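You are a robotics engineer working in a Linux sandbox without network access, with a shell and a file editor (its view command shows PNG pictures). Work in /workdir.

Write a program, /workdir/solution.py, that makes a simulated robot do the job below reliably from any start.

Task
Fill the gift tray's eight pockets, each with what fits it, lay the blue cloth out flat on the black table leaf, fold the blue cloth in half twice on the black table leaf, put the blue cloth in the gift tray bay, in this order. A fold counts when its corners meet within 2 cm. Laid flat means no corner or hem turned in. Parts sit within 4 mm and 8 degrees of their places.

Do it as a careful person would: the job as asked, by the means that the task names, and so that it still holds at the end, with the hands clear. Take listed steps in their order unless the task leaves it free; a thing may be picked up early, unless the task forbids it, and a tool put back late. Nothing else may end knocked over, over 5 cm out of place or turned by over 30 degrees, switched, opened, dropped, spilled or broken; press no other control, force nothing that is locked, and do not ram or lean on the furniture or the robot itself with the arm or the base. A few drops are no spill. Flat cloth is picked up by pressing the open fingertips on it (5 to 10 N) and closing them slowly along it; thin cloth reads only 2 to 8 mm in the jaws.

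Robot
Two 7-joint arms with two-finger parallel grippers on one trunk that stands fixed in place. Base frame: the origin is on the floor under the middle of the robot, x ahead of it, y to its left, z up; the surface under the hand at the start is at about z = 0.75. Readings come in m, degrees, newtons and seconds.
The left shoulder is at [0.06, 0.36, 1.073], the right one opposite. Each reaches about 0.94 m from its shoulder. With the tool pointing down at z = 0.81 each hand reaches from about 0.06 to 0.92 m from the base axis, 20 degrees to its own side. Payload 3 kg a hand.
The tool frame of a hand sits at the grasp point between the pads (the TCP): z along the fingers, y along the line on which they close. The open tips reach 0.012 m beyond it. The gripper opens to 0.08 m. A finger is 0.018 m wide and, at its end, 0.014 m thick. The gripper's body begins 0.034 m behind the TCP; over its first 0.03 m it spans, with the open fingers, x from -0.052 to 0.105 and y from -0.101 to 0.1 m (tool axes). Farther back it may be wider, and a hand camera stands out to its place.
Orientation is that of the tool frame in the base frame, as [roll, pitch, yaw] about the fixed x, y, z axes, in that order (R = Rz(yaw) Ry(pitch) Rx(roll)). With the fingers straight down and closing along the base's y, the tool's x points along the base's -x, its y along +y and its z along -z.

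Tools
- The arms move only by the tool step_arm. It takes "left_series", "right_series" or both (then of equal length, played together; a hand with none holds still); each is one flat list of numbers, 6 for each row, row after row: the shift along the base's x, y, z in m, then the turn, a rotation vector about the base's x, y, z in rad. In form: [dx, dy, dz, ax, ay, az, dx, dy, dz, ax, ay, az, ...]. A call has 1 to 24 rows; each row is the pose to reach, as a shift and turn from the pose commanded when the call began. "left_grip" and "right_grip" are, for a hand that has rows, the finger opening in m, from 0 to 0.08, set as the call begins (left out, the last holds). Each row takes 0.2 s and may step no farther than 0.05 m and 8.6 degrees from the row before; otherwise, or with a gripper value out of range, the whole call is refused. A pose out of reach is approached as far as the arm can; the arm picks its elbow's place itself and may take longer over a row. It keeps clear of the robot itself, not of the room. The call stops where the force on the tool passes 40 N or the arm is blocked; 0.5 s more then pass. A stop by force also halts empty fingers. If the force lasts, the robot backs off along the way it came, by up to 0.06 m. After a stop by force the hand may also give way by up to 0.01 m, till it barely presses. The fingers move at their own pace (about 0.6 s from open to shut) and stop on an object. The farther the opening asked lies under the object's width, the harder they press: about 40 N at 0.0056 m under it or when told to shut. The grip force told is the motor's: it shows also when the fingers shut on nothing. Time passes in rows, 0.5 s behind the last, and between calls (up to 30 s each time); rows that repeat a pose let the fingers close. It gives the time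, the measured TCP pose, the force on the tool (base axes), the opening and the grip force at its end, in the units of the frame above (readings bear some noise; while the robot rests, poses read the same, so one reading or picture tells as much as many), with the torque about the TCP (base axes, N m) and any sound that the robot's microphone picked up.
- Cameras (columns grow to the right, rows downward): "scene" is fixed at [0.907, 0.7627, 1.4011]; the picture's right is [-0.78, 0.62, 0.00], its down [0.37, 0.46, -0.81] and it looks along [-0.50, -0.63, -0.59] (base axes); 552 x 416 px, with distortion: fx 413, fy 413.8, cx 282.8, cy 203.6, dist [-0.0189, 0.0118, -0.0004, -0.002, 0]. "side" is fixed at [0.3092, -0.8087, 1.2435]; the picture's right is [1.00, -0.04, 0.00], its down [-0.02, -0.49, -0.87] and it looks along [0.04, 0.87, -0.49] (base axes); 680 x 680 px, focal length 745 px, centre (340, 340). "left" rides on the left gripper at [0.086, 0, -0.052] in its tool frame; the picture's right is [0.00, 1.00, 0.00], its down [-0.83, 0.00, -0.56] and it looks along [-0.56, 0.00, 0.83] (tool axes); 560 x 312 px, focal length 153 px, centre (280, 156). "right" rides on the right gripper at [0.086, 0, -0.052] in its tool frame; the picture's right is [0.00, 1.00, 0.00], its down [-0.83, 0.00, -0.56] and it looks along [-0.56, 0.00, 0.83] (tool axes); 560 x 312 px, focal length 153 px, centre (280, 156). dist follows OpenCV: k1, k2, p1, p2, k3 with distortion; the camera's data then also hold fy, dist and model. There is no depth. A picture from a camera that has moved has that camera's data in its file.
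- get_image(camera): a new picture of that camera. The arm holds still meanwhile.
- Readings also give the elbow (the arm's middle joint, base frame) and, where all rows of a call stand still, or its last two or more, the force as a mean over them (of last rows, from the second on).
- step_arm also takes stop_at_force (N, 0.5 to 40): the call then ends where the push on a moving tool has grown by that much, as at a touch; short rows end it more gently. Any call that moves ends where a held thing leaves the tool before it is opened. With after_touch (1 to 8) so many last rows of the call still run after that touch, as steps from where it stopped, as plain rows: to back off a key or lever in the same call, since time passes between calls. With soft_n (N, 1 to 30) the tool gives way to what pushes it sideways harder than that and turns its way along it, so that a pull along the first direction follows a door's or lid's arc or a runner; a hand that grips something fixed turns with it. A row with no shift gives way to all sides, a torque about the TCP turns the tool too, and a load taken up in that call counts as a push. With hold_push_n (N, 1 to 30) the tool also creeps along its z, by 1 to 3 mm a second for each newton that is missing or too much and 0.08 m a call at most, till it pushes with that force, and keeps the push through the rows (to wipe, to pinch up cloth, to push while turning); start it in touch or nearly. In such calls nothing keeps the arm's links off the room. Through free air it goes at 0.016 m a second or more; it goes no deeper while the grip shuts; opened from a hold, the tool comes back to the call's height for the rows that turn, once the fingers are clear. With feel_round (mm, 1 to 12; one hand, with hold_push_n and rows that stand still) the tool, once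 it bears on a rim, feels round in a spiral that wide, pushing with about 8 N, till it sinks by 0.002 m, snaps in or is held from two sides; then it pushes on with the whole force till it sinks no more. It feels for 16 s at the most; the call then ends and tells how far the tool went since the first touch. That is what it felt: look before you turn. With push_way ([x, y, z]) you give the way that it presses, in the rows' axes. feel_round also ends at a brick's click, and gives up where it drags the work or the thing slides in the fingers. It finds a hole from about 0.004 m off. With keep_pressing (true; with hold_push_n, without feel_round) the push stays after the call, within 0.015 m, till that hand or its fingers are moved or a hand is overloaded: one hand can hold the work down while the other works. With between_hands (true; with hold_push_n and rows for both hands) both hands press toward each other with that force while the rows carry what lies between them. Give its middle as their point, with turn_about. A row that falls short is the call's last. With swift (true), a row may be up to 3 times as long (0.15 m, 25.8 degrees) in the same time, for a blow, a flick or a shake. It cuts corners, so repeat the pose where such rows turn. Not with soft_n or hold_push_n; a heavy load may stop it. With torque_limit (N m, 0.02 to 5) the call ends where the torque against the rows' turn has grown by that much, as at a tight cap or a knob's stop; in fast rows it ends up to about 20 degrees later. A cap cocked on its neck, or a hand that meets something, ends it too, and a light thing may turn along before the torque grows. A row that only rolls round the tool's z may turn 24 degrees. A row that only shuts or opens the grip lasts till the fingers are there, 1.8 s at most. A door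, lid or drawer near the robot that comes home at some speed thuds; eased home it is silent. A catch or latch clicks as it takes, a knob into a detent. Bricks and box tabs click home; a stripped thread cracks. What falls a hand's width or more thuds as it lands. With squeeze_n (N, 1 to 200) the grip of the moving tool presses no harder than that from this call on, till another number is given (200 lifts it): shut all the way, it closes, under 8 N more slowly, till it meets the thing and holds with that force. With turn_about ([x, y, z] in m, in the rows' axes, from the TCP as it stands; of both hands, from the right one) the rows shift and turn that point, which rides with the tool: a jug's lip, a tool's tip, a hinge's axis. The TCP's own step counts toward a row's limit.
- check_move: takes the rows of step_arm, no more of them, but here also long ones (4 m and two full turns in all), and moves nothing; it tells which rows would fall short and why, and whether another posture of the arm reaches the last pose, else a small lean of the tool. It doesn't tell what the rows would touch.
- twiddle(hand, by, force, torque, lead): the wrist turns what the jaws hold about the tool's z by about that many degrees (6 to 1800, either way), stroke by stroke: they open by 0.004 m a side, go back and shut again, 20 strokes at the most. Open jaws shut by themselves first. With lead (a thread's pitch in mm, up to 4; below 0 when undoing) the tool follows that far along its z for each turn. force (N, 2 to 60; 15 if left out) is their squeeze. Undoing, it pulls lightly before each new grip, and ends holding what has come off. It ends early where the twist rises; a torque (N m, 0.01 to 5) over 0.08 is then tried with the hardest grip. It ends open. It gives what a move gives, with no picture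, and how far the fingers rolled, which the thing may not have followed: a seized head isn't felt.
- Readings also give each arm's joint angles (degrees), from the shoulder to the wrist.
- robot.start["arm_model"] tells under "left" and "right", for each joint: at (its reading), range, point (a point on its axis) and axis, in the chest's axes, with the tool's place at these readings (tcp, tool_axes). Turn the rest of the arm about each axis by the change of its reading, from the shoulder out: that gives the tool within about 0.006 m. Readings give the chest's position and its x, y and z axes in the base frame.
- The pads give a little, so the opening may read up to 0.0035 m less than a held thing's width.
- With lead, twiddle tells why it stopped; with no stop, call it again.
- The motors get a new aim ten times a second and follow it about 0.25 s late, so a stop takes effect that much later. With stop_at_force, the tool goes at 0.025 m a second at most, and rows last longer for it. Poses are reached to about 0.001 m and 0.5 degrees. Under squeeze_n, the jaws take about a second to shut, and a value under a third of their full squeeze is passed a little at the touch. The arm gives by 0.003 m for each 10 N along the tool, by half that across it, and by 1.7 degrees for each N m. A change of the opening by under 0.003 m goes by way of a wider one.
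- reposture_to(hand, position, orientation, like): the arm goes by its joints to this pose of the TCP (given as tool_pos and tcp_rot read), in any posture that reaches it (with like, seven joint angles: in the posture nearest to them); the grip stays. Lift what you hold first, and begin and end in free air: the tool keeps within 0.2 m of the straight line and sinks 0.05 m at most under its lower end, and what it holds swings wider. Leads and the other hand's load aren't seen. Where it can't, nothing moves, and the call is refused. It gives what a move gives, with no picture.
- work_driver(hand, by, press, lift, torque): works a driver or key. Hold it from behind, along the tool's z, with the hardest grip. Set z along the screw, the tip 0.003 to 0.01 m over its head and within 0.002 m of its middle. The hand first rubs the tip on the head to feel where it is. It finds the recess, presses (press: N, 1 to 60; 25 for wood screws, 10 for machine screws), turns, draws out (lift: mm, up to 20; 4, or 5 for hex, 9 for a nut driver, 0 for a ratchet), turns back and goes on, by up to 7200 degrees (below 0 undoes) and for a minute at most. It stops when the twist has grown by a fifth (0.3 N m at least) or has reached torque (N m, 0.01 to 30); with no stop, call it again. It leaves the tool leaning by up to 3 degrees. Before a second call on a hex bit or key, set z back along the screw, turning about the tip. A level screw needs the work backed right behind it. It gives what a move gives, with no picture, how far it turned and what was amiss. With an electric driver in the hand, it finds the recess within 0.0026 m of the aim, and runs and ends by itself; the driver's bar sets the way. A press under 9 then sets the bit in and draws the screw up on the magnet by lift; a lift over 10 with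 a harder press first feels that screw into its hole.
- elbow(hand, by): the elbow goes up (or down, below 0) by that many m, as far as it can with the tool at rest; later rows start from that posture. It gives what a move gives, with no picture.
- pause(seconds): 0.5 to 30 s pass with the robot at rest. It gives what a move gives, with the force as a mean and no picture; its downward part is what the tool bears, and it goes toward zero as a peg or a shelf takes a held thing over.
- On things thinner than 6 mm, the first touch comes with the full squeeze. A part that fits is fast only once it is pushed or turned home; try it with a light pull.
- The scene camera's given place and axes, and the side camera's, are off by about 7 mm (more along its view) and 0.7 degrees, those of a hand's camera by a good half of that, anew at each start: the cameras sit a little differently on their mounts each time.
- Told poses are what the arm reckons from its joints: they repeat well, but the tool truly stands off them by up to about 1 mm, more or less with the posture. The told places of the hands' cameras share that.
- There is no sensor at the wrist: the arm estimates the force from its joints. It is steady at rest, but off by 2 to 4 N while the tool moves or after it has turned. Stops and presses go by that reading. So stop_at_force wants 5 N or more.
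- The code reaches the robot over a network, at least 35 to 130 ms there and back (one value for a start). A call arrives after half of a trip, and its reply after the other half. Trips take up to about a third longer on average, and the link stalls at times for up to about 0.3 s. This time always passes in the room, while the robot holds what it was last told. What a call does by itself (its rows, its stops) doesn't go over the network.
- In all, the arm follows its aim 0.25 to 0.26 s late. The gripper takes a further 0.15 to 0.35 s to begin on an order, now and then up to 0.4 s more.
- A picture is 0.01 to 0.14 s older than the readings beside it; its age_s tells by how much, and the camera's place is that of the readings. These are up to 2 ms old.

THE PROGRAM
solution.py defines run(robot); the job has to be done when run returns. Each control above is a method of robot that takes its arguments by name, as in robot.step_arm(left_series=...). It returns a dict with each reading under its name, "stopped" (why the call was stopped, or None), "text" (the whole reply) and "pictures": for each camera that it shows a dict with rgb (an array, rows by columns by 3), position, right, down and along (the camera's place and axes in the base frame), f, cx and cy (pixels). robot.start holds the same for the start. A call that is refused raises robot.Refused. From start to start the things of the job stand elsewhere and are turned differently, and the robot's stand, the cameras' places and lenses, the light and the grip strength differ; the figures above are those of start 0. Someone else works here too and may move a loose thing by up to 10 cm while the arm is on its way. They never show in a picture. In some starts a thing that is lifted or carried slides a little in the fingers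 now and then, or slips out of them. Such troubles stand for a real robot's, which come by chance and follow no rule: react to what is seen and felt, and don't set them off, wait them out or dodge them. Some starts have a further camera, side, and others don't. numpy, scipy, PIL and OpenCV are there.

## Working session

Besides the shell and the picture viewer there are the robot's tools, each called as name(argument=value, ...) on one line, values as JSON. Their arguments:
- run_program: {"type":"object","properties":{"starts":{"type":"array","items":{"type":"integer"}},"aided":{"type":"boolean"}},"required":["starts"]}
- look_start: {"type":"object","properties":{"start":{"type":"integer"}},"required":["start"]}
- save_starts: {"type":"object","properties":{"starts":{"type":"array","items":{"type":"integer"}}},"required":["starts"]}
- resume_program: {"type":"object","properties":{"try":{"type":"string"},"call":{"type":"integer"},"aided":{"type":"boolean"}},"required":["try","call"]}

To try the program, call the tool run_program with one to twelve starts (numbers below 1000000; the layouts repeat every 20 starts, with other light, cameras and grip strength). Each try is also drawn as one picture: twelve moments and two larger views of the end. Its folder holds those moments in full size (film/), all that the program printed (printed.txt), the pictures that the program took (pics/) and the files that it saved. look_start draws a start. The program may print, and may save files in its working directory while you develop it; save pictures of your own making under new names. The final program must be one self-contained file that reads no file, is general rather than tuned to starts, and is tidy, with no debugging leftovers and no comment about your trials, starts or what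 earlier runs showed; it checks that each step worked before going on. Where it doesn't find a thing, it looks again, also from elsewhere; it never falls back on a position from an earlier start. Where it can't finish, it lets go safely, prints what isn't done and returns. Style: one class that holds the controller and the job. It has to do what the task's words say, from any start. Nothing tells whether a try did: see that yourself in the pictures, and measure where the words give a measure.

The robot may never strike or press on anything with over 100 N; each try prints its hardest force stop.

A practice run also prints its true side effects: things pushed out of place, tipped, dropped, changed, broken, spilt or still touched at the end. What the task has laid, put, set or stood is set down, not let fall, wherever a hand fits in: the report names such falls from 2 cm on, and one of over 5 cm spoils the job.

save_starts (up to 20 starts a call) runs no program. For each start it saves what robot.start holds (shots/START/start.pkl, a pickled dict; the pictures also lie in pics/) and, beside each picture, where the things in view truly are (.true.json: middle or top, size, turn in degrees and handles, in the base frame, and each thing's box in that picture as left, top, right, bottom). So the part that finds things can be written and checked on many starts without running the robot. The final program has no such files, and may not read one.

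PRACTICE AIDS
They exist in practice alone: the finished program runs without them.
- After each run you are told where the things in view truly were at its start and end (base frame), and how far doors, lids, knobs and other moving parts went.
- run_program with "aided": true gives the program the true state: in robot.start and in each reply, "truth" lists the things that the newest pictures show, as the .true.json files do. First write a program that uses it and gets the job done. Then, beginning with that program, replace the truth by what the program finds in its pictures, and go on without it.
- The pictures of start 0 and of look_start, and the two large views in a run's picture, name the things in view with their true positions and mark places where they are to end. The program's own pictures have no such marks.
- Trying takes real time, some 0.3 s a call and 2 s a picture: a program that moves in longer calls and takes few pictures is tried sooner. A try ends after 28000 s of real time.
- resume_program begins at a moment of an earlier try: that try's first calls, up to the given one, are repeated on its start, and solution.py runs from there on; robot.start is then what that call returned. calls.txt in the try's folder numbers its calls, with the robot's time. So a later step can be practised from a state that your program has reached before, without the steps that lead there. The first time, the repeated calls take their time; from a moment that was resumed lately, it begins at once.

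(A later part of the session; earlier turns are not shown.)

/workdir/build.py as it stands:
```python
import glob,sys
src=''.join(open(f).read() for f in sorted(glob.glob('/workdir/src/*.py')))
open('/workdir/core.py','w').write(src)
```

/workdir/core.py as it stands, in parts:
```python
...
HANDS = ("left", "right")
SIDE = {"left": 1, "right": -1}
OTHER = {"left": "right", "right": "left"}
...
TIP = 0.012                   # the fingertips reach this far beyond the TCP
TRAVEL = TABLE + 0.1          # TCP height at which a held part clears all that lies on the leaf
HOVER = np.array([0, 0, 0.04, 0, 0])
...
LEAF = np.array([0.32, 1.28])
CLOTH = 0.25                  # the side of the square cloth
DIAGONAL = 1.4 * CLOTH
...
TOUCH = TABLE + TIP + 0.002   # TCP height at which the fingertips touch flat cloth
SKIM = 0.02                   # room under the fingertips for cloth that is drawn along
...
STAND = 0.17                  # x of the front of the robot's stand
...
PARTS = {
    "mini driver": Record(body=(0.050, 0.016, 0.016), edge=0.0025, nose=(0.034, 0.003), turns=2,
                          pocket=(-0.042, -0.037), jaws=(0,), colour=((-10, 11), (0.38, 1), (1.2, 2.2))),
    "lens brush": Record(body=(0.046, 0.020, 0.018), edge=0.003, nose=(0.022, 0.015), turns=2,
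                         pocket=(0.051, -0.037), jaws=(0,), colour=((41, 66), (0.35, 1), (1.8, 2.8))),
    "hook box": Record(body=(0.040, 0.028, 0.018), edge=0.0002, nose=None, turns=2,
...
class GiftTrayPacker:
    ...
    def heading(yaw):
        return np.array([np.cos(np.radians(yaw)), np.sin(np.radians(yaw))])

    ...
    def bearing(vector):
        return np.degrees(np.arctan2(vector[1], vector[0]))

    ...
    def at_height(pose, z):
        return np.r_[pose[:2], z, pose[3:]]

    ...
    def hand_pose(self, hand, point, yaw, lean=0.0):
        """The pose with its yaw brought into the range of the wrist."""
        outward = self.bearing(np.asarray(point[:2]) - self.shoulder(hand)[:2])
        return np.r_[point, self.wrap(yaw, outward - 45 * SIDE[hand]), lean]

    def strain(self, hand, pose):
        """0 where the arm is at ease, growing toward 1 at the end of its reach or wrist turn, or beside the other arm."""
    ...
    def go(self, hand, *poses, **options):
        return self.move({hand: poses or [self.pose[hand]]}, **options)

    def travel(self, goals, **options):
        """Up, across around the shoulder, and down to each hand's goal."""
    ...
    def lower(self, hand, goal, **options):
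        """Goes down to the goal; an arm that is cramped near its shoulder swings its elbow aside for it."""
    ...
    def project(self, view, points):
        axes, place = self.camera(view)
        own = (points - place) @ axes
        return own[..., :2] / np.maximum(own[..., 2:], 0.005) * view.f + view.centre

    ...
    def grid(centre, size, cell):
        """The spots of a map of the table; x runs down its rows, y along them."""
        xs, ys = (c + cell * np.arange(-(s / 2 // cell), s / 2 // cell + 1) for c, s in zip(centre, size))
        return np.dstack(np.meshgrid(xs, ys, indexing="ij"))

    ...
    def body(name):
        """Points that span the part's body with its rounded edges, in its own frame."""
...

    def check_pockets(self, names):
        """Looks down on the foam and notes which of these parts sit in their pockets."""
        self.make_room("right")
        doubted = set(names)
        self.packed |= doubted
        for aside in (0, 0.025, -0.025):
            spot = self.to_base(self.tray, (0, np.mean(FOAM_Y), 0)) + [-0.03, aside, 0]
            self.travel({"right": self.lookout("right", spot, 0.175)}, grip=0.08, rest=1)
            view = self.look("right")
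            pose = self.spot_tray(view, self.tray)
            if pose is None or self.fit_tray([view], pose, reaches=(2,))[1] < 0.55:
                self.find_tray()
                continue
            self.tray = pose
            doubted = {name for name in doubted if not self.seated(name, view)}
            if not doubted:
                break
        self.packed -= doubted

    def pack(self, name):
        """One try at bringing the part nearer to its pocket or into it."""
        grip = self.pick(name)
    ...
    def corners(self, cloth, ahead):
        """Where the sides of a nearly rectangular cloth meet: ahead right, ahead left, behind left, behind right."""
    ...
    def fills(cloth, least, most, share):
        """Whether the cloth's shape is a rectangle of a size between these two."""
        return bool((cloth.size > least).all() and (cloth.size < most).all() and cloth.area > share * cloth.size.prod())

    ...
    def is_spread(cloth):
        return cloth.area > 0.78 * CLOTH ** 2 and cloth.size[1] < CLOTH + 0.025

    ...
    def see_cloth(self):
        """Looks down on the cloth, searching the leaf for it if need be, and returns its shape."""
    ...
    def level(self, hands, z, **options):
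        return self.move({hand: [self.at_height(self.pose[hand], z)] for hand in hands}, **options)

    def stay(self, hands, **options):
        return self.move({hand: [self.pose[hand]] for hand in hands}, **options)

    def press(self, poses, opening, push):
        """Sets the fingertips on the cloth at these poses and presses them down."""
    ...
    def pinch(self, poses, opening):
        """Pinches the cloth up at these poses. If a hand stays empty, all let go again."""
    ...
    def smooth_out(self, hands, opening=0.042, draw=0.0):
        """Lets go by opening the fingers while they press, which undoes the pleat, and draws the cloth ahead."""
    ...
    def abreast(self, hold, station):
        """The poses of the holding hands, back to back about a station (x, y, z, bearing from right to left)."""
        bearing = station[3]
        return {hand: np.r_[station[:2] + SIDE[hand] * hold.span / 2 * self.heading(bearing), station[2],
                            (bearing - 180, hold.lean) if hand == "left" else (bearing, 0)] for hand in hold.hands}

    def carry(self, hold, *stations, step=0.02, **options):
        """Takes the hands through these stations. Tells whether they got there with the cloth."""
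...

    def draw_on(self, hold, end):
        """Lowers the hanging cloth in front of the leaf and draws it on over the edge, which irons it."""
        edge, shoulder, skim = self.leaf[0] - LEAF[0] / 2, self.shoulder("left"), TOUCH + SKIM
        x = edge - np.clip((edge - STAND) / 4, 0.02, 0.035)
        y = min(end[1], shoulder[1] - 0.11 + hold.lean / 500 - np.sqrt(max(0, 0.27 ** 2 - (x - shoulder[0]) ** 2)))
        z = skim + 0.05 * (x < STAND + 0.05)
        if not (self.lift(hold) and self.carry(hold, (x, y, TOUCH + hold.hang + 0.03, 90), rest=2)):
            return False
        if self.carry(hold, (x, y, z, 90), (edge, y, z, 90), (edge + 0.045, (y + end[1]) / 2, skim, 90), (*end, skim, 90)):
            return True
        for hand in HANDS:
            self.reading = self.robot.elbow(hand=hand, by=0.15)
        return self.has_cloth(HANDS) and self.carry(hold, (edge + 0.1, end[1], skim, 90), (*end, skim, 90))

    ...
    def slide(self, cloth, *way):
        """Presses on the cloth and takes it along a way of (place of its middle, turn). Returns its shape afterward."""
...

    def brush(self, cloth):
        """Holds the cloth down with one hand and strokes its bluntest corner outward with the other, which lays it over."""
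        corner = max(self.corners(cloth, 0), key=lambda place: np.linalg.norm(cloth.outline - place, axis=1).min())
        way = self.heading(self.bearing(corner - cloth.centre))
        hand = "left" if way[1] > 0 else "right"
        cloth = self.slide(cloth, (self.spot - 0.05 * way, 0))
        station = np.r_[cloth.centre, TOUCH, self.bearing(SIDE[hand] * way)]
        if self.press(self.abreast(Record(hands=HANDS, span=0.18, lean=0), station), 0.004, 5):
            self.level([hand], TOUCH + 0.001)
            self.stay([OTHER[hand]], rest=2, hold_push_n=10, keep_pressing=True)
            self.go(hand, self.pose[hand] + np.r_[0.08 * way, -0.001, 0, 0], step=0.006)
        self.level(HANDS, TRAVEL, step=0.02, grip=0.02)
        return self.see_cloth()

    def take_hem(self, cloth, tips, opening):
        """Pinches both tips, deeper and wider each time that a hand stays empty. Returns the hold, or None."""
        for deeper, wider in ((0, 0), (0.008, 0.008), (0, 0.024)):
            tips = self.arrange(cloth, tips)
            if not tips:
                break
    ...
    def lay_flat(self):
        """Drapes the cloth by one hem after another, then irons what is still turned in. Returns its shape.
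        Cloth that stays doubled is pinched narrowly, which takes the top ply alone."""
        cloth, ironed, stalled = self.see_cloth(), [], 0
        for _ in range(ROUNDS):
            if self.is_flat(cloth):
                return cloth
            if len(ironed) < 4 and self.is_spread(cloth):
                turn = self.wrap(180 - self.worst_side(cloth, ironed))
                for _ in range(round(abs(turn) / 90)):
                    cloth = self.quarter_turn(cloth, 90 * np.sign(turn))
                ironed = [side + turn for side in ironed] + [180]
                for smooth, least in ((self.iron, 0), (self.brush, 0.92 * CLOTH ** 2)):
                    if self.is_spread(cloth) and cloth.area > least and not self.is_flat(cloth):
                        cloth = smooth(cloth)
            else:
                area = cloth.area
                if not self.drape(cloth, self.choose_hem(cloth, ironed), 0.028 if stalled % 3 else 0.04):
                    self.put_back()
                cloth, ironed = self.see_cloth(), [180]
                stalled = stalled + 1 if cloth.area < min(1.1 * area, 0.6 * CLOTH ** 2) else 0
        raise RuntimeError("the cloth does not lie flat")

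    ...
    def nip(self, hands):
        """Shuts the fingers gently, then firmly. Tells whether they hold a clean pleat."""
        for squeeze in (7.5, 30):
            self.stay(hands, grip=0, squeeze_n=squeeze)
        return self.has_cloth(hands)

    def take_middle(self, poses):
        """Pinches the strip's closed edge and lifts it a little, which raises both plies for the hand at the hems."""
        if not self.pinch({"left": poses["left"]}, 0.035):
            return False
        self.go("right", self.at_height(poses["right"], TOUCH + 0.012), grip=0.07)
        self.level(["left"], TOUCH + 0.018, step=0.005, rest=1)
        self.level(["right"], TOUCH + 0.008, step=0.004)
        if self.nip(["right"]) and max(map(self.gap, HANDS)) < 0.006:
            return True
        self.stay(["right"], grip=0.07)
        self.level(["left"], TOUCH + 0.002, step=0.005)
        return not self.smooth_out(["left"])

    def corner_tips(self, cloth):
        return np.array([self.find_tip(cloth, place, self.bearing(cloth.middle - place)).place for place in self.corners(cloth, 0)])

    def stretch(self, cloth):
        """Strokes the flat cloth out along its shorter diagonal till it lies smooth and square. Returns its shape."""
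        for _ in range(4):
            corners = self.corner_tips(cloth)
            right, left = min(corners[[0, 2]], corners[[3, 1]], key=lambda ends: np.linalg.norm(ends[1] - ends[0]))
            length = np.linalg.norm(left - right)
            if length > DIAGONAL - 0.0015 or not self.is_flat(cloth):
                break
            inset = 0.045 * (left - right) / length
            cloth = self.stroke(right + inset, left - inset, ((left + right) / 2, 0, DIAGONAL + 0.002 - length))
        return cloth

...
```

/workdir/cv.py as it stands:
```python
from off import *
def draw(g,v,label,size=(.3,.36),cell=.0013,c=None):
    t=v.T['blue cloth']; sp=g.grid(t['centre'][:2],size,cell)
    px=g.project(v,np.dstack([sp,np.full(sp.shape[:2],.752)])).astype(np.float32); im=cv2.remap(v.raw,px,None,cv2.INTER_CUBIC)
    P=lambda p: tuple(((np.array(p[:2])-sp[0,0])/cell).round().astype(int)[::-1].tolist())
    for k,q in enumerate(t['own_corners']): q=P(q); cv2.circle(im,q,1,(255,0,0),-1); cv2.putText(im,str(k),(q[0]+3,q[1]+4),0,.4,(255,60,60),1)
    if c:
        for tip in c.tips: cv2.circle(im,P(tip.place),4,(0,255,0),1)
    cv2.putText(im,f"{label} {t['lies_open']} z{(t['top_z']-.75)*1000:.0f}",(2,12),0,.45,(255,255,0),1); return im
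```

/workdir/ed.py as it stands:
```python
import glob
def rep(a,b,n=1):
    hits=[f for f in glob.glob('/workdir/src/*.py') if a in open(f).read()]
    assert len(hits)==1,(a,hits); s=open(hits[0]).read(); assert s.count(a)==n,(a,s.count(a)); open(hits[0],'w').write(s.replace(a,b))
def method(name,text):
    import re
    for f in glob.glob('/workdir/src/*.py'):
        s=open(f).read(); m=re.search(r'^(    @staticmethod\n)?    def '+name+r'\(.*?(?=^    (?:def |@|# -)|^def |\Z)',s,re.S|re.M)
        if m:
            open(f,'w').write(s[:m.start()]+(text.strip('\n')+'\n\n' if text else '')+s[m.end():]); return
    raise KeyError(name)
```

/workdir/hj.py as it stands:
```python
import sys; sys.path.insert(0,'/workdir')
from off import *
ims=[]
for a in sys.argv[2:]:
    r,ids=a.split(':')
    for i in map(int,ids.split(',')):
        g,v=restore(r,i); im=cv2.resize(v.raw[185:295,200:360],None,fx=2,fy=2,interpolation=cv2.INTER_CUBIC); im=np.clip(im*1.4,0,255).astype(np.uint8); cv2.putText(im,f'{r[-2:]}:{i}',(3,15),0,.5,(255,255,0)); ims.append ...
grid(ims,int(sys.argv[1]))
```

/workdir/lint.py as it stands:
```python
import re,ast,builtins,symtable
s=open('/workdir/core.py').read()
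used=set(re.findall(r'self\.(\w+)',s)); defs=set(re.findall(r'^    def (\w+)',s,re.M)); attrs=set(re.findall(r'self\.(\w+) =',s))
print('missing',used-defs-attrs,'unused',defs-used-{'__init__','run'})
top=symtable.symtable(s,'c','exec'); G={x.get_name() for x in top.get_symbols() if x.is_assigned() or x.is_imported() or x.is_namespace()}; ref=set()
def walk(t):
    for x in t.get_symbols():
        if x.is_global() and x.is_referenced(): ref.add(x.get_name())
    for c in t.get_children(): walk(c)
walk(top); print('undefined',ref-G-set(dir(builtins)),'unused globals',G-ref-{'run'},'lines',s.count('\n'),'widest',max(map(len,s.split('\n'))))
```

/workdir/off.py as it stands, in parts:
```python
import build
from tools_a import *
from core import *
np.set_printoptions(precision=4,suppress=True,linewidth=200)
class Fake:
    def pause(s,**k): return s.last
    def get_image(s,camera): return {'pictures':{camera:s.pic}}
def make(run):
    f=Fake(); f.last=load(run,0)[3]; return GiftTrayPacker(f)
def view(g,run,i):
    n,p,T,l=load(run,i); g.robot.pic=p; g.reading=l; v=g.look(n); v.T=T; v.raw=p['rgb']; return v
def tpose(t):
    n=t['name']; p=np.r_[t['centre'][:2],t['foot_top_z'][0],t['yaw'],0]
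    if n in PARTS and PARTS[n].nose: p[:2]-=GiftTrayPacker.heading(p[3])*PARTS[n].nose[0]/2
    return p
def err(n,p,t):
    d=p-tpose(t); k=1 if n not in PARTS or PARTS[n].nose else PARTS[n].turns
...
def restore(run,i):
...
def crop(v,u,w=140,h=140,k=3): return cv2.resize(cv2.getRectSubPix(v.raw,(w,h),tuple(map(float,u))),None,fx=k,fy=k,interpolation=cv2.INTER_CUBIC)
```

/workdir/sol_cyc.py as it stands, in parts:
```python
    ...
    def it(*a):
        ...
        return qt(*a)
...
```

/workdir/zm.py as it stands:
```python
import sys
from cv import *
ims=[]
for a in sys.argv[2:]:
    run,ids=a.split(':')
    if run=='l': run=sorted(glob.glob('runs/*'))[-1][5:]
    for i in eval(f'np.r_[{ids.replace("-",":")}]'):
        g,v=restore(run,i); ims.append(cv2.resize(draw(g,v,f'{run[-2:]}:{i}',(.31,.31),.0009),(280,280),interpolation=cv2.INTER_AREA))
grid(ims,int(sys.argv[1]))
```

```bash
cd /workdir && for r in 147 148 152; do grep -E '^(SEE|NOTE brush)' runs/107_start$r/log.txt | grep -A2 -m1 brush | tail -2 | cut -c1-100; done; grep -B2 -A9 -m1 "NOTE ridge" runs/107_start152/log.txt | grep ' \. ' | cut -c1-150; grep -B2 -A9 -m1 "NOTE ridge" runs/107_start159/log.txt | grep ' \. ' | cut -c1-150; grep "NOTE ridge" runs/107_start15[29]/log.txt | cut -d: -f2 | cut -c1-100;  python3 zm.py 6 $(for r in 147 148 152; do echo -n "107_start$r:"; grep -E '^(SEE|NOTE brush)' runs/107_start$r/log.txt | grep -A2 -m1 brush | tail -2 | awk '{printf "%s,",$2}' | sed 's/,$/ /'; done); cp tmp/a.png tmp/b.png; python3 hj.py 5 107_start152:120,122 107_start159:89,91 107_start153:88
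```

```text
SEE 100 FLAT @438 0.95 0.95 [248,250] 0.96 z10 [239,237,237,243] [342,334] 2:1.1 3:0.3 0:0.0 1:0.0
SEE 101 ? @449 0.89 0.88 [246,253] 0.89 z10 [238,230,229,240] [348,314] 2:0.6 3:0.7 0:0.0 1:0.0
SEE 120 FLAT @510 0.97 0.97 [246,253] 0.98 z8 [238,242,239,247] [345,338] 2:1.4 3:0.9 0:0.0 1:0.4
SEE 121 ? @522 0.91 0.91 [245,252] 0.92 z10 [228,233,238,247] [323,346] 2:1.3 3:0.7 0:0.0 1:0.0
SEE 102 ? @445 0.96 0.95 [247,252] 0.95 z11 [240,238,232,240] [344,327] 2:2.9 3:1.7 0:0.9 1:1.1
SEE 103 ? @456 0.9 0.9 [241,255] 0.91 z11 [237,238,227,232] [319,342] 2:1.1 3:1.7 0:1.2 1:0.8
      . 629 1203.4 l [0.5249, 0.0835, 0.7805] F[0.6, -0.2, 0.3] g0.0036    
      . 630 1204.2 r [0.4527, 0.0135, 0.7725] F[1.3, 1.0, 1.4] g0.0696    
      . 632 1209.6 r [0.4524, 0.0135, 0.7723] F[1.4, 0.6, 1.4] g0.0 {'squeeze_n': 7.5, 'right_grip': 0.0}   
      . 633 1210.3 r [0.4524, 0.0135, 0.7723] F[1.3, 0.6, 1.4] g0.0 {'squeeze_n': 30, 'right_grip': 0.0}   
      . 634 1211.9 r [0.4524, 0.0135, 0.7723] F[1.4, 0.6, 1.4] g0.07 {'right_grip': 0.07}   
      . 635 1213.3 l [0.5248, 0.0835, 0.7656] F[-0.3, -0.6, 3.0] g0.0036    
      . 636 1214.5 l [0.5249, 0.0835, 0.7655] F[-1.2, 0.0, 5.9] g0.0036 {'hold_push_n': 5}   
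      . 637 1215.8 l [0.5253, 0.083, 0.7655] F[0.6, 0.3, 5.6] g0.0409 {'hold_push_n': 5, 'left_grip': 0.042}   
      . 638 1217.4 l [0.5244, 0.0835, 0.8485] F[-0.7, -0.4, -0.2] g0.0416    
      . 392 666.9 l [0.5746, 0.0819, 0.7802] F[0.3, -1.7, 0.7] g0.0019    
      . 393 667.7 r [0.5038, 0.0115, 0.7733] F[-4.1, 0.6, -0.1] g0.0701    
      . 395 673.0 r [0.5042, 0.0112, 0.7733] F[-2.1, -0.9, -1.3] g0.0 {'squeeze_n': 7.5, 'right_grip': 0.0}   
      . 396 673.8 r [0.5042, 0.0112, 0.7733] F[-2.2, -0.8, -1.4] g0.0 {'squeeze_n': 30, 'right_grip': 0.0}   
      . 397 675.3 r [0.5042, 0.0112, 0.7733] F[-2.2, -0.7, -1.5] g0.0698 {'right_grip': 0.07}   
      . 398 676.7 l [0.5753, 0.0823, 0.7652] F[0.5, -0.2, 2.3] g0.0019    
      . 399 677.9 l [0.5751, 0.0819, 0.7651] F[0.2, 0.3, 4.4] g0.0019 {'hold_push_n': 5}   
      . 400 679.3 l [0.5756, 0.0813, 0.765] F[1.2, -0.2, 6.2] g0.0412 {'hold_push_n': 5, 'left_grip': 0.042}   
      . 401 680.9 l [0.5737, 0.0818, 0.8467] F[0.0, 0.3, 0.9] g0.0418    
NOTE ridge 120 @631 [36] [-120,118,121,-118] [-94,-94,-88,-92] [2,3,1,1] 16
NOTE ridge 122 @655 [36] [-121,118,121,-121] [-93,-96,-91,-93] [3,3,1,1] 16
NOTE ridge 124 @679 [36] [-120,118,121,-120] [-94,-96,-92,-94] [2,3,1,1] 17
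NOTE ridge 89 @394 [19] [-125,-121,116,119] [-87,-89,-96,-94] [1,3,4,1] 16
NOTE ridge 91 @418 [25] [-122,-119,117,120] [-94,-94,-99,-97] [1,3,5,1] 16
```

View /workdir/tmp/b.png

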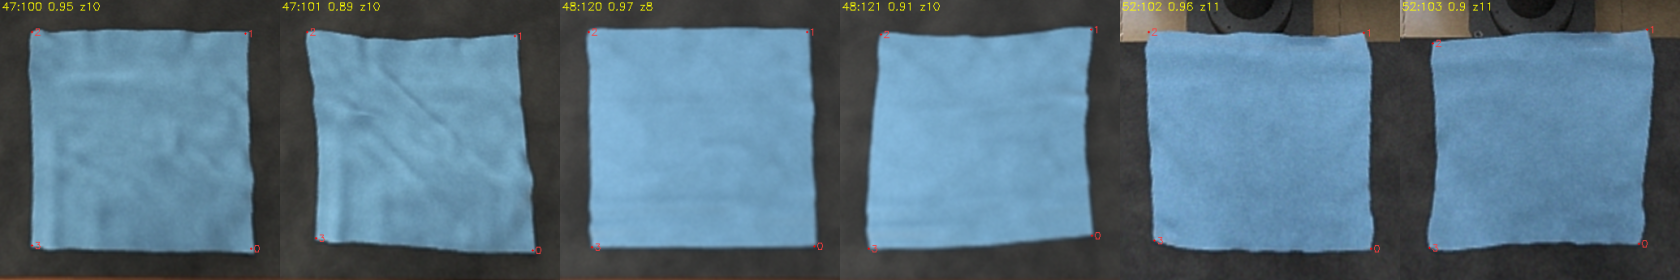

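View /workdir/tmp/a.png

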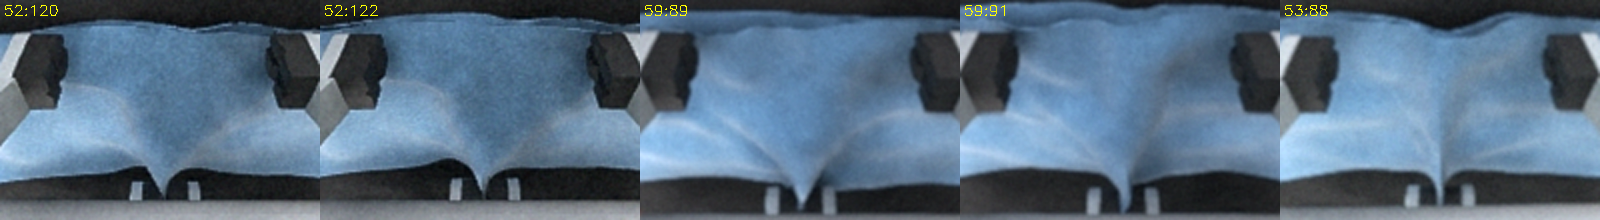

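```bash
cd /workdir && S='s/\b0\././g; s/, /,/g; s/  */ /g; s/F\[[^]]*\]//g'; grep -E '^ +\. (33[6-9]|34[01]|40[7-9]|41[0-3]|47[0-5]) ' runs/107_start157/log.txt | sed "$S" | cut -c1-210; grep -E 'close_on \(gel|insert \(gel|set_down \(gel|measure \(gel|inspect \(gel' runs/107_start140/log.txt | sed "$S; s/,{.*} *)/)/" | cut -c1-130 | head -9; python3 - <<'EOF'
from off import *
for run,ids,n in (('107_start142',(79,80,103,104,106,108),'screw vial'),('107_start140',range(60,84,2),'gel pot')):
  for i in ids:
    g,v=restore(run,i)
    if n in v.T: print(i,v.T[n]['centre'],v.T[n]['size'],end=' | ')
EOF
```

```text
 . 336 519.3 l [.3554,.1145,1.0324]  g0.0013 r [.3553,-.1153,1.0332]  g0.004 
 . 337 522.1 l [.195,.1146,1.0433]  g0.0013 r [.1959,-.1153,1.0447]  g0.004 
 . 338 527.0 l [.283,.115,.7836]  g0.0013 r [.2845,-.1144,.7842]  g0.004 STOP stopped in row 19 (left hand): the arm was blocked (arm near the other arm); the commanded pose is now the measured one {'stops so f
 . 339 527.9 l [.2821,.115,.7837]  g0.0013 {'hand': 'left','by': .15} left hand out of reach,approached as far as the arm can: row 1 {'stops so far': 1}
 . 340 529.1 r [.2836,-.1143,.7842]  g0.004 {'hand': 'right','by': .15} right hand out of reach,approached as far as the arm can: row 1 {'stops so far': 1}
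 . 341 531.1 l [.4044,.1139,.7846]  g0.0013 r [.3943,-.1146,.7837]  g0.004 right hand out of reach,approached as far as the arm can: row 7 (row 7: the arm would meet the other arm; short by .01 m and .0 degrees
 . 407 682.6 l [.3555,.0899,1.0321]  g0.002 r [.355,-.0895,1.0317]  g0.0079 {'stops so far': 1}
 . 408 683.9 l [.355,.095,1.0326]  g0.002 r [.3554,-.0941,1.0319]  g0.0044 {'stop_at_force': 6} STOP stopped in row 4 (left hand): the force on the tool changed by as much as was asked; the commanded pose now l
 . 409 684.6 l [.3554,.0901,1.0312]  g0.002 r [.3551,-.0906,1.0317]  g0.0 {'stops so far': 1}
 . 410 685.8 l [.3555,.0905,1.1196]  g0.002 r [.3556,-.09,1.1207]  g0.0 {'stops so far': 1}
 . 411 686.5 l [.3567,.0906,1.1193]  g0.002 r [.3563,-.0897,1.1204]  g0.0 {'stops so far': 1}
 . 412 687.7 r [.3563,-.0898,1.1204]  g0.04 {'right_grip': .04} {'stops so far': 1}
 . 413 691.4 r [.3801,-.5804,1.03]  g0.04 {'stops so far': 1}
 . 470 817.2 l [.1953,.1156,1.043]  g0.0029 r [.1963,-.1161,1.044]  g0.0023 {'stops so far': 1}
 . 471 822.0 l [.3012,.1158,.7833]  g0.0029 r [.2904,-.1157,.7837]  g0.0023 right hand out of reach,approached as far as the arm can: row 18 (row 18: the arm would meet the other arm; short by .011 m and .0 deg
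 . 472 824.0 l [.3843,.1154,.7835]  g0.0029 r [.3839,-.1157,.7847]  g0.0023 left hand out of reach,approached as far as the arm can: row 5 (row 5: the arm would meet the other arm; short by .003 m and .0 degree
 . 473 824.9 l [.3842,.1153,.7835]  g0.0029 {'hand': 'left','by': .15} left hand out of reach,approached as far as the arm can: row 1 {'stops so far': 1}
 . 474 826.3 r [.384,-.1157,.7844]  g0.0023 {'hand': 'right','by': .15} right hand out of reach,approached as far as the arm can: row 1 {'stops so far': 1}
 . 475 829.1 l [.4258,.1157,.7838]  g0.0029 r [.4418,-.1158,.7833]  g0.0023 left hand out of reach,approached as far as the arm can: row 11 (row 11: the arm would meet the other arm; short by .015 m and .0 degr
 inspect (gel pot,right,15) -> ([.4289,.2083,.75,.0,.0],v68) @280
 measure (gel pot,[.4289,.2083,.75,.0,.0],(v68,v69)) -> [.4291,.2083,.75,.0,.0] @282
 close_on (gel pot,[.4291,.2083,.75,.0,.0]) -> True @287
 insert (gel pot) -> False @288
 inspect (gel pot,right,15) -> ([.434,.1191,.75,.0,.0],v78) @303
 measure (gel pot,[.434,.1191,.75,.0,.0],(v78,v79)) -> None @305
 inspect (gel pot,right,15) -> ([.4342,.1189,.75,.0,.0],v80) @307
 measure (gel pot,[.4342,.1189,.75,.0,.0],(v80,v81)) -> None @309
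 inspect (gel pot,right,15) -> ([.4337,.1193,.75,.0,.0],v86) @318
79 [0.427, -0.276, 0.767] [0.022, 0.022, 0.026] | 80 [0.427, -0.276, 0.767] [0.022, 0.022, 0.026] | 103 [0.427, -0.276, 0.767] [0.022, 0.022, 0.026] | 104 [0.426, -0.279, 0.769] [0.022, 0.022, 0.026] | 106 [0.426, -0.279, 0.769] [0.022, 0.022, 0.026] | 108 [0.426, -0.279, 0.769] [0.022, 0.022, 0.026] | 60 [0.429, 0.208, 0.761] [0.04, 0.04, 0.022] | 62 [0.429, 0.208, 0.761] [0.04, 0.04, 0.022] | 64 [0.429, 0.208, 0.761] [0.04, 0.04, 0.022] | 66 [0.429, 0.208, 0.761] [0.04, 0.04, 0.022] | 68 [0.429, 0.208, 0.761] [0.04, 0.04, 0.022] | 70 [0.428, 0.209, 0.761] [0.04, 0.04, 0.022] | 72 [0.436, 0.114, 0.77] [0.04, 0.04, 0.022] | 74 [0.436, 0.114, 0.77] [0.04, 0.04, 0.022] | 76 [0.436, 0.114, 0.77] [0.04, 0.04, 0.022] | 78 [0.436, 0.114, 0.77] [0.04, 0.04, 0.022] | 80 [0.436, 0.114, 0.77] [0.04, 0.04, 0.022] | 82 [0.436, 0.114, 0.77] [0.04, 0.04, 0.022] | 
```

```bash
cd /workdir && python3 - <<'EOF'
from ed import *
method('draw_on','''
    def draw_on(self, hold, end):
        """Lowers the hanging cloth in front of the leaf and draws it on over the edge, which irons it.
        Close to the robot there is room for the hem alone."""
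        edge, shoulder, skim = self.leaf[0] - LEAF[0] / 2, self.shoulder("left"), TOUCH + SKIM
        x = edge - np.clip((edge - STAND) / 4, 0.02, 0.035)
        y = min(end[1], shoulder[1] - 0.11 - np.sqrt(max(0, 0.27 ** 2 - (x - shoulder[0]) ** 2)))
        way = (x, y, skim, 90), (edge, y, skim, 90), (edge + 0.045, (y + end[1]) / 2, skim, 90)
        if x < STAND + 0.05:
            way = (x, y, TOUCH + 0.205, 90), (x + 0.06, y, TOUCH + 0.15, 90), (*(end - [0.05, 0]), skim, 90)
        return (self.lift(hold) and self.carry(hold, (x, y, TOUCH + hold.hang + 0.03, 90), rest=2)
                and self.carry(hold, *way, (*end, skim, 90)))
''')
method('take_middle','''
    def take_middle(self, poses):
        """Pinches the strip's closed edge and lifts it till both plies stand in a ridge for the hand at the hems."""
        if not self.pinch({"left": poses["left"]}, 0.035):
            return False
        for lift in (0.03, 0.045, 0.06):
            self.go("right", self.at_height(poses["right"], TOUCH + lift / 2), grip=0.07)
            self.level(["left"], TOUCH + lift, step=0.005, rest=2)
            self.level(["left"], TOUCH + 0.016, step=0.005, rest=1)
            self.level(["right"], TOUCH + 0.007, step=0.004)
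            if self.nip(["right"]) and max(map(self.gap, HANDS)) < 0.006:
                return True
            self.stay(["right"], grip=0.07)
        self.level(["left"], TOUCH + 0.002, step=0.005)
        return not self.smooth_out(["left"])
''')
method('brush','''
    def brush(self, cloth):
        """If a corner is turned up, holds the cloth down with one hand, and lays the corner over with the other."""
        corner = max(self.corners(cloth, 0), key=lambda place: np.linalg.norm(cloth.outline - place, axis=1).min())
        way = self.heading(self.bearing(corner - cloth.centre))
        crease = ((cloth.outline - cloth.centre) @ way).max()
        if np.linalg.norm(corner - cloth.centre) < crease + 0.008:
            return cloth
        hand = "left" if way[1] > 0 else "right"
        cloth = self.slide(cloth, (self.spot - 0.05 * way, 0))
        station = np.r_[cloth.centre, TOUCH, self.bearing(SIDE[hand] * way)]
        if self.press(self.abreast(Record(hands=HANDS, span=0.18, lean=0), station), 0.004, 5):
            self.level([hand], TOUCH + 0.003)
            self.stay([OTHER[hand]], rest=2, hold_push_n=8, keep_pressing=True)
            self.go(hand, self.pose[hand] + np.r_[(crease - 0.086) * way, 0, 0, 0], step=0.006)
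            self.stay([hand], rest=4, hold_push_n=7)
        self.level(HANDS, TRAVEL, step=0.02, grip=0.02)
        return self.see_cloth()
''')
rep('''                for smooth, least in ((self.iron, 0), (self.brush, 0.92 * CLOTH ** 2)):
                    if self.is_spread(cloth) and cloth.area > least and not self.is_flat(cloth):
''','''                for smooth, least in ((self.iron, 0), (self.brush, 0.92), (self.stretch, 0.91)):
                    if self.is_spread(cloth) and cloth.area > least * CLOTH ** 2 and not self.is_flat(cloth):
''')
method('is_flat','''
    @staticmethod
    def shows_corners(cloth, reach):
        return sum(tip.doubt < 3.3 and np.linalg.norm(tip.place - cloth.centre) > reach for tip in cloth.tips) == 4

    def is_flat(self, cloth):
        return (self.shows_corners(cloth, 0.66 * CLOTH) and cloth.area > 0.94 * CLOTH ** 2
                and self.fills(cloth, CLOTH - 0.009, CLOTH + 0.016, 0.92))
''')
rep('if length > DIAGONAL - 0.0015 or not self.is_flat(cloth):','if length > DIAGONAL - 0.0015 or not self.shows_corners(cloth, 0.6 * CLOTH):')
rep('''        doubted = set(names)
        self.packed |= doubted
''','''        doubted, unsettled = set(names), set(self.packed)
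        self.packed |= doubted
''')
rep('''            if not doubted:
                break
''','''            if not doubted:
                break
            for name in doubted & unsettled:
                self.set_upright(name)
            unsettled = set()
''')
rep('''    def check_pockets(''','''    def set_upright(self, name):
        """Shuts the fingertips gently on the top edge of a part that may have tilted in its pocket."""
        part, seat = PARTS[name], self.seat(name)
        for jaws in part.jaws:
            width = part.body[1 - jaws // 90]
            top = np.r_[seat[:2], seat[2] + part.body[2] + TIP - 0.003]
            pose = min((self.hand_pose("right", top, seat[3] + jaws + half) for half in (0, 180)), key=lambda at: self.strain("right", at))
            self.travel({"right": pose + HOVER / 3}, grip=width + 0.022)
            if self.lower("right", pose, step=0.004, stop_at_force=6):
                self.go("right", grip=0, squeeze_n=7)
                self.go("right", grip=width + 0.01)
''' + '\n    def check_pockets(')
from off import *
from cv import grid
ims=[]
for i in (78,79,68,69):
    g,v=restore('107_start140',i); ims.append(crop(v,g.project(v,np.array([v.T['gel pot']['centre']]))[0],100,100,2))
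grid(ims,4)
EOF
python3 lint.py; grep -E '^ +\. (28[4-9]) ' runs/107_start140/log.txt | cut -c1-200
```

```text
missing set() unused set()
undefined set() unused globals set() lines 1542 widest 139
      . 284 430.7 r [0.4279, 0.2082, 0.7758] F[0.9, 0.5, 1.2] g0.054 {'stop_at_force': 9}   
      . 285 432.5 r [0.4281, 0.2081, 0.7759] F[0.7, 0.0, 1.2] g0.0384 {'squeeze_n': 200, 'right_grip': 0.0}   
      . 287 433.9 r [0.4283, 0.2075, 0.7957] F[1.3, 0.7, -0.4] g0.0384    
      . 288 436.0 r [0.4301, 0.0311, 0.8501] F[1.1, -0.8, 2.1] g0.0  STOP stopped in row 8 (right hand): the held thing left the tool; the commanded pose is now the measured one  {'stopped in row 8 (r
      . 289 439.6 r [0.4035, -0.305, 0.8476] F[0.4, 1.0, 0.7] g0.08 {'right_grip': 0.08}   
```

View /workdir/tmp/a.png

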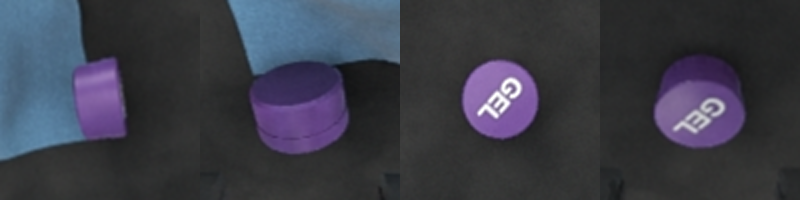

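```bash
cd /workdir && python3 build.py && python3 lint.py; wc -l core.py; cat sol_cyc.py; ls
```

```text
missing set() unused set()
undefined set() unused globals set() lines 1542 widest 139
1542 core.py
import sys; sys.path.insert(0,'/workdir')
from devlog import *
def run(robot):
    t=time.time(); g=instrument(watch(make(robot,CQ)))
    lf=g.choose_hem
    def ch(*a):
        if time.time()-t>1350: raise RuntimeError('time')
        return lf(*a)
    g.choose_hem=ch
    qt=g.iron
    def it(*a):
        if time.time()-t>1450: raise RuntimeError('time')
        return qt(*a)
    g.iron=it
    st=g.stretch
    g.stretch=lambda c:st(g.brush(c) if g.count%4==0 else c)
    try: g.run()
    except Exception: log('NOTE',traceback.format_exc().replace('\n',' ')[-400:]); print('EXC')
    print(len(g.packed),round(time.time()-t),g.robot.calls)
__pycache__
build.py
cm.py
core.py
cs.py
cv.py
dev0.py
devlog.py
ed.py
exp.py
exp2.py
exp3.py
exp4.py
fs.py
hj.py
hp.py
hz.py
lg.py
lint.py
notes.py
off.py
pics
pk.py
runs
sh.py
shc.py
shots
show.py
sol_cyc.py
sol_full.py
solution.py
src
start0
su.py
tmp
tools_a.py
zm.py
zoom.py
zoom2.py
```

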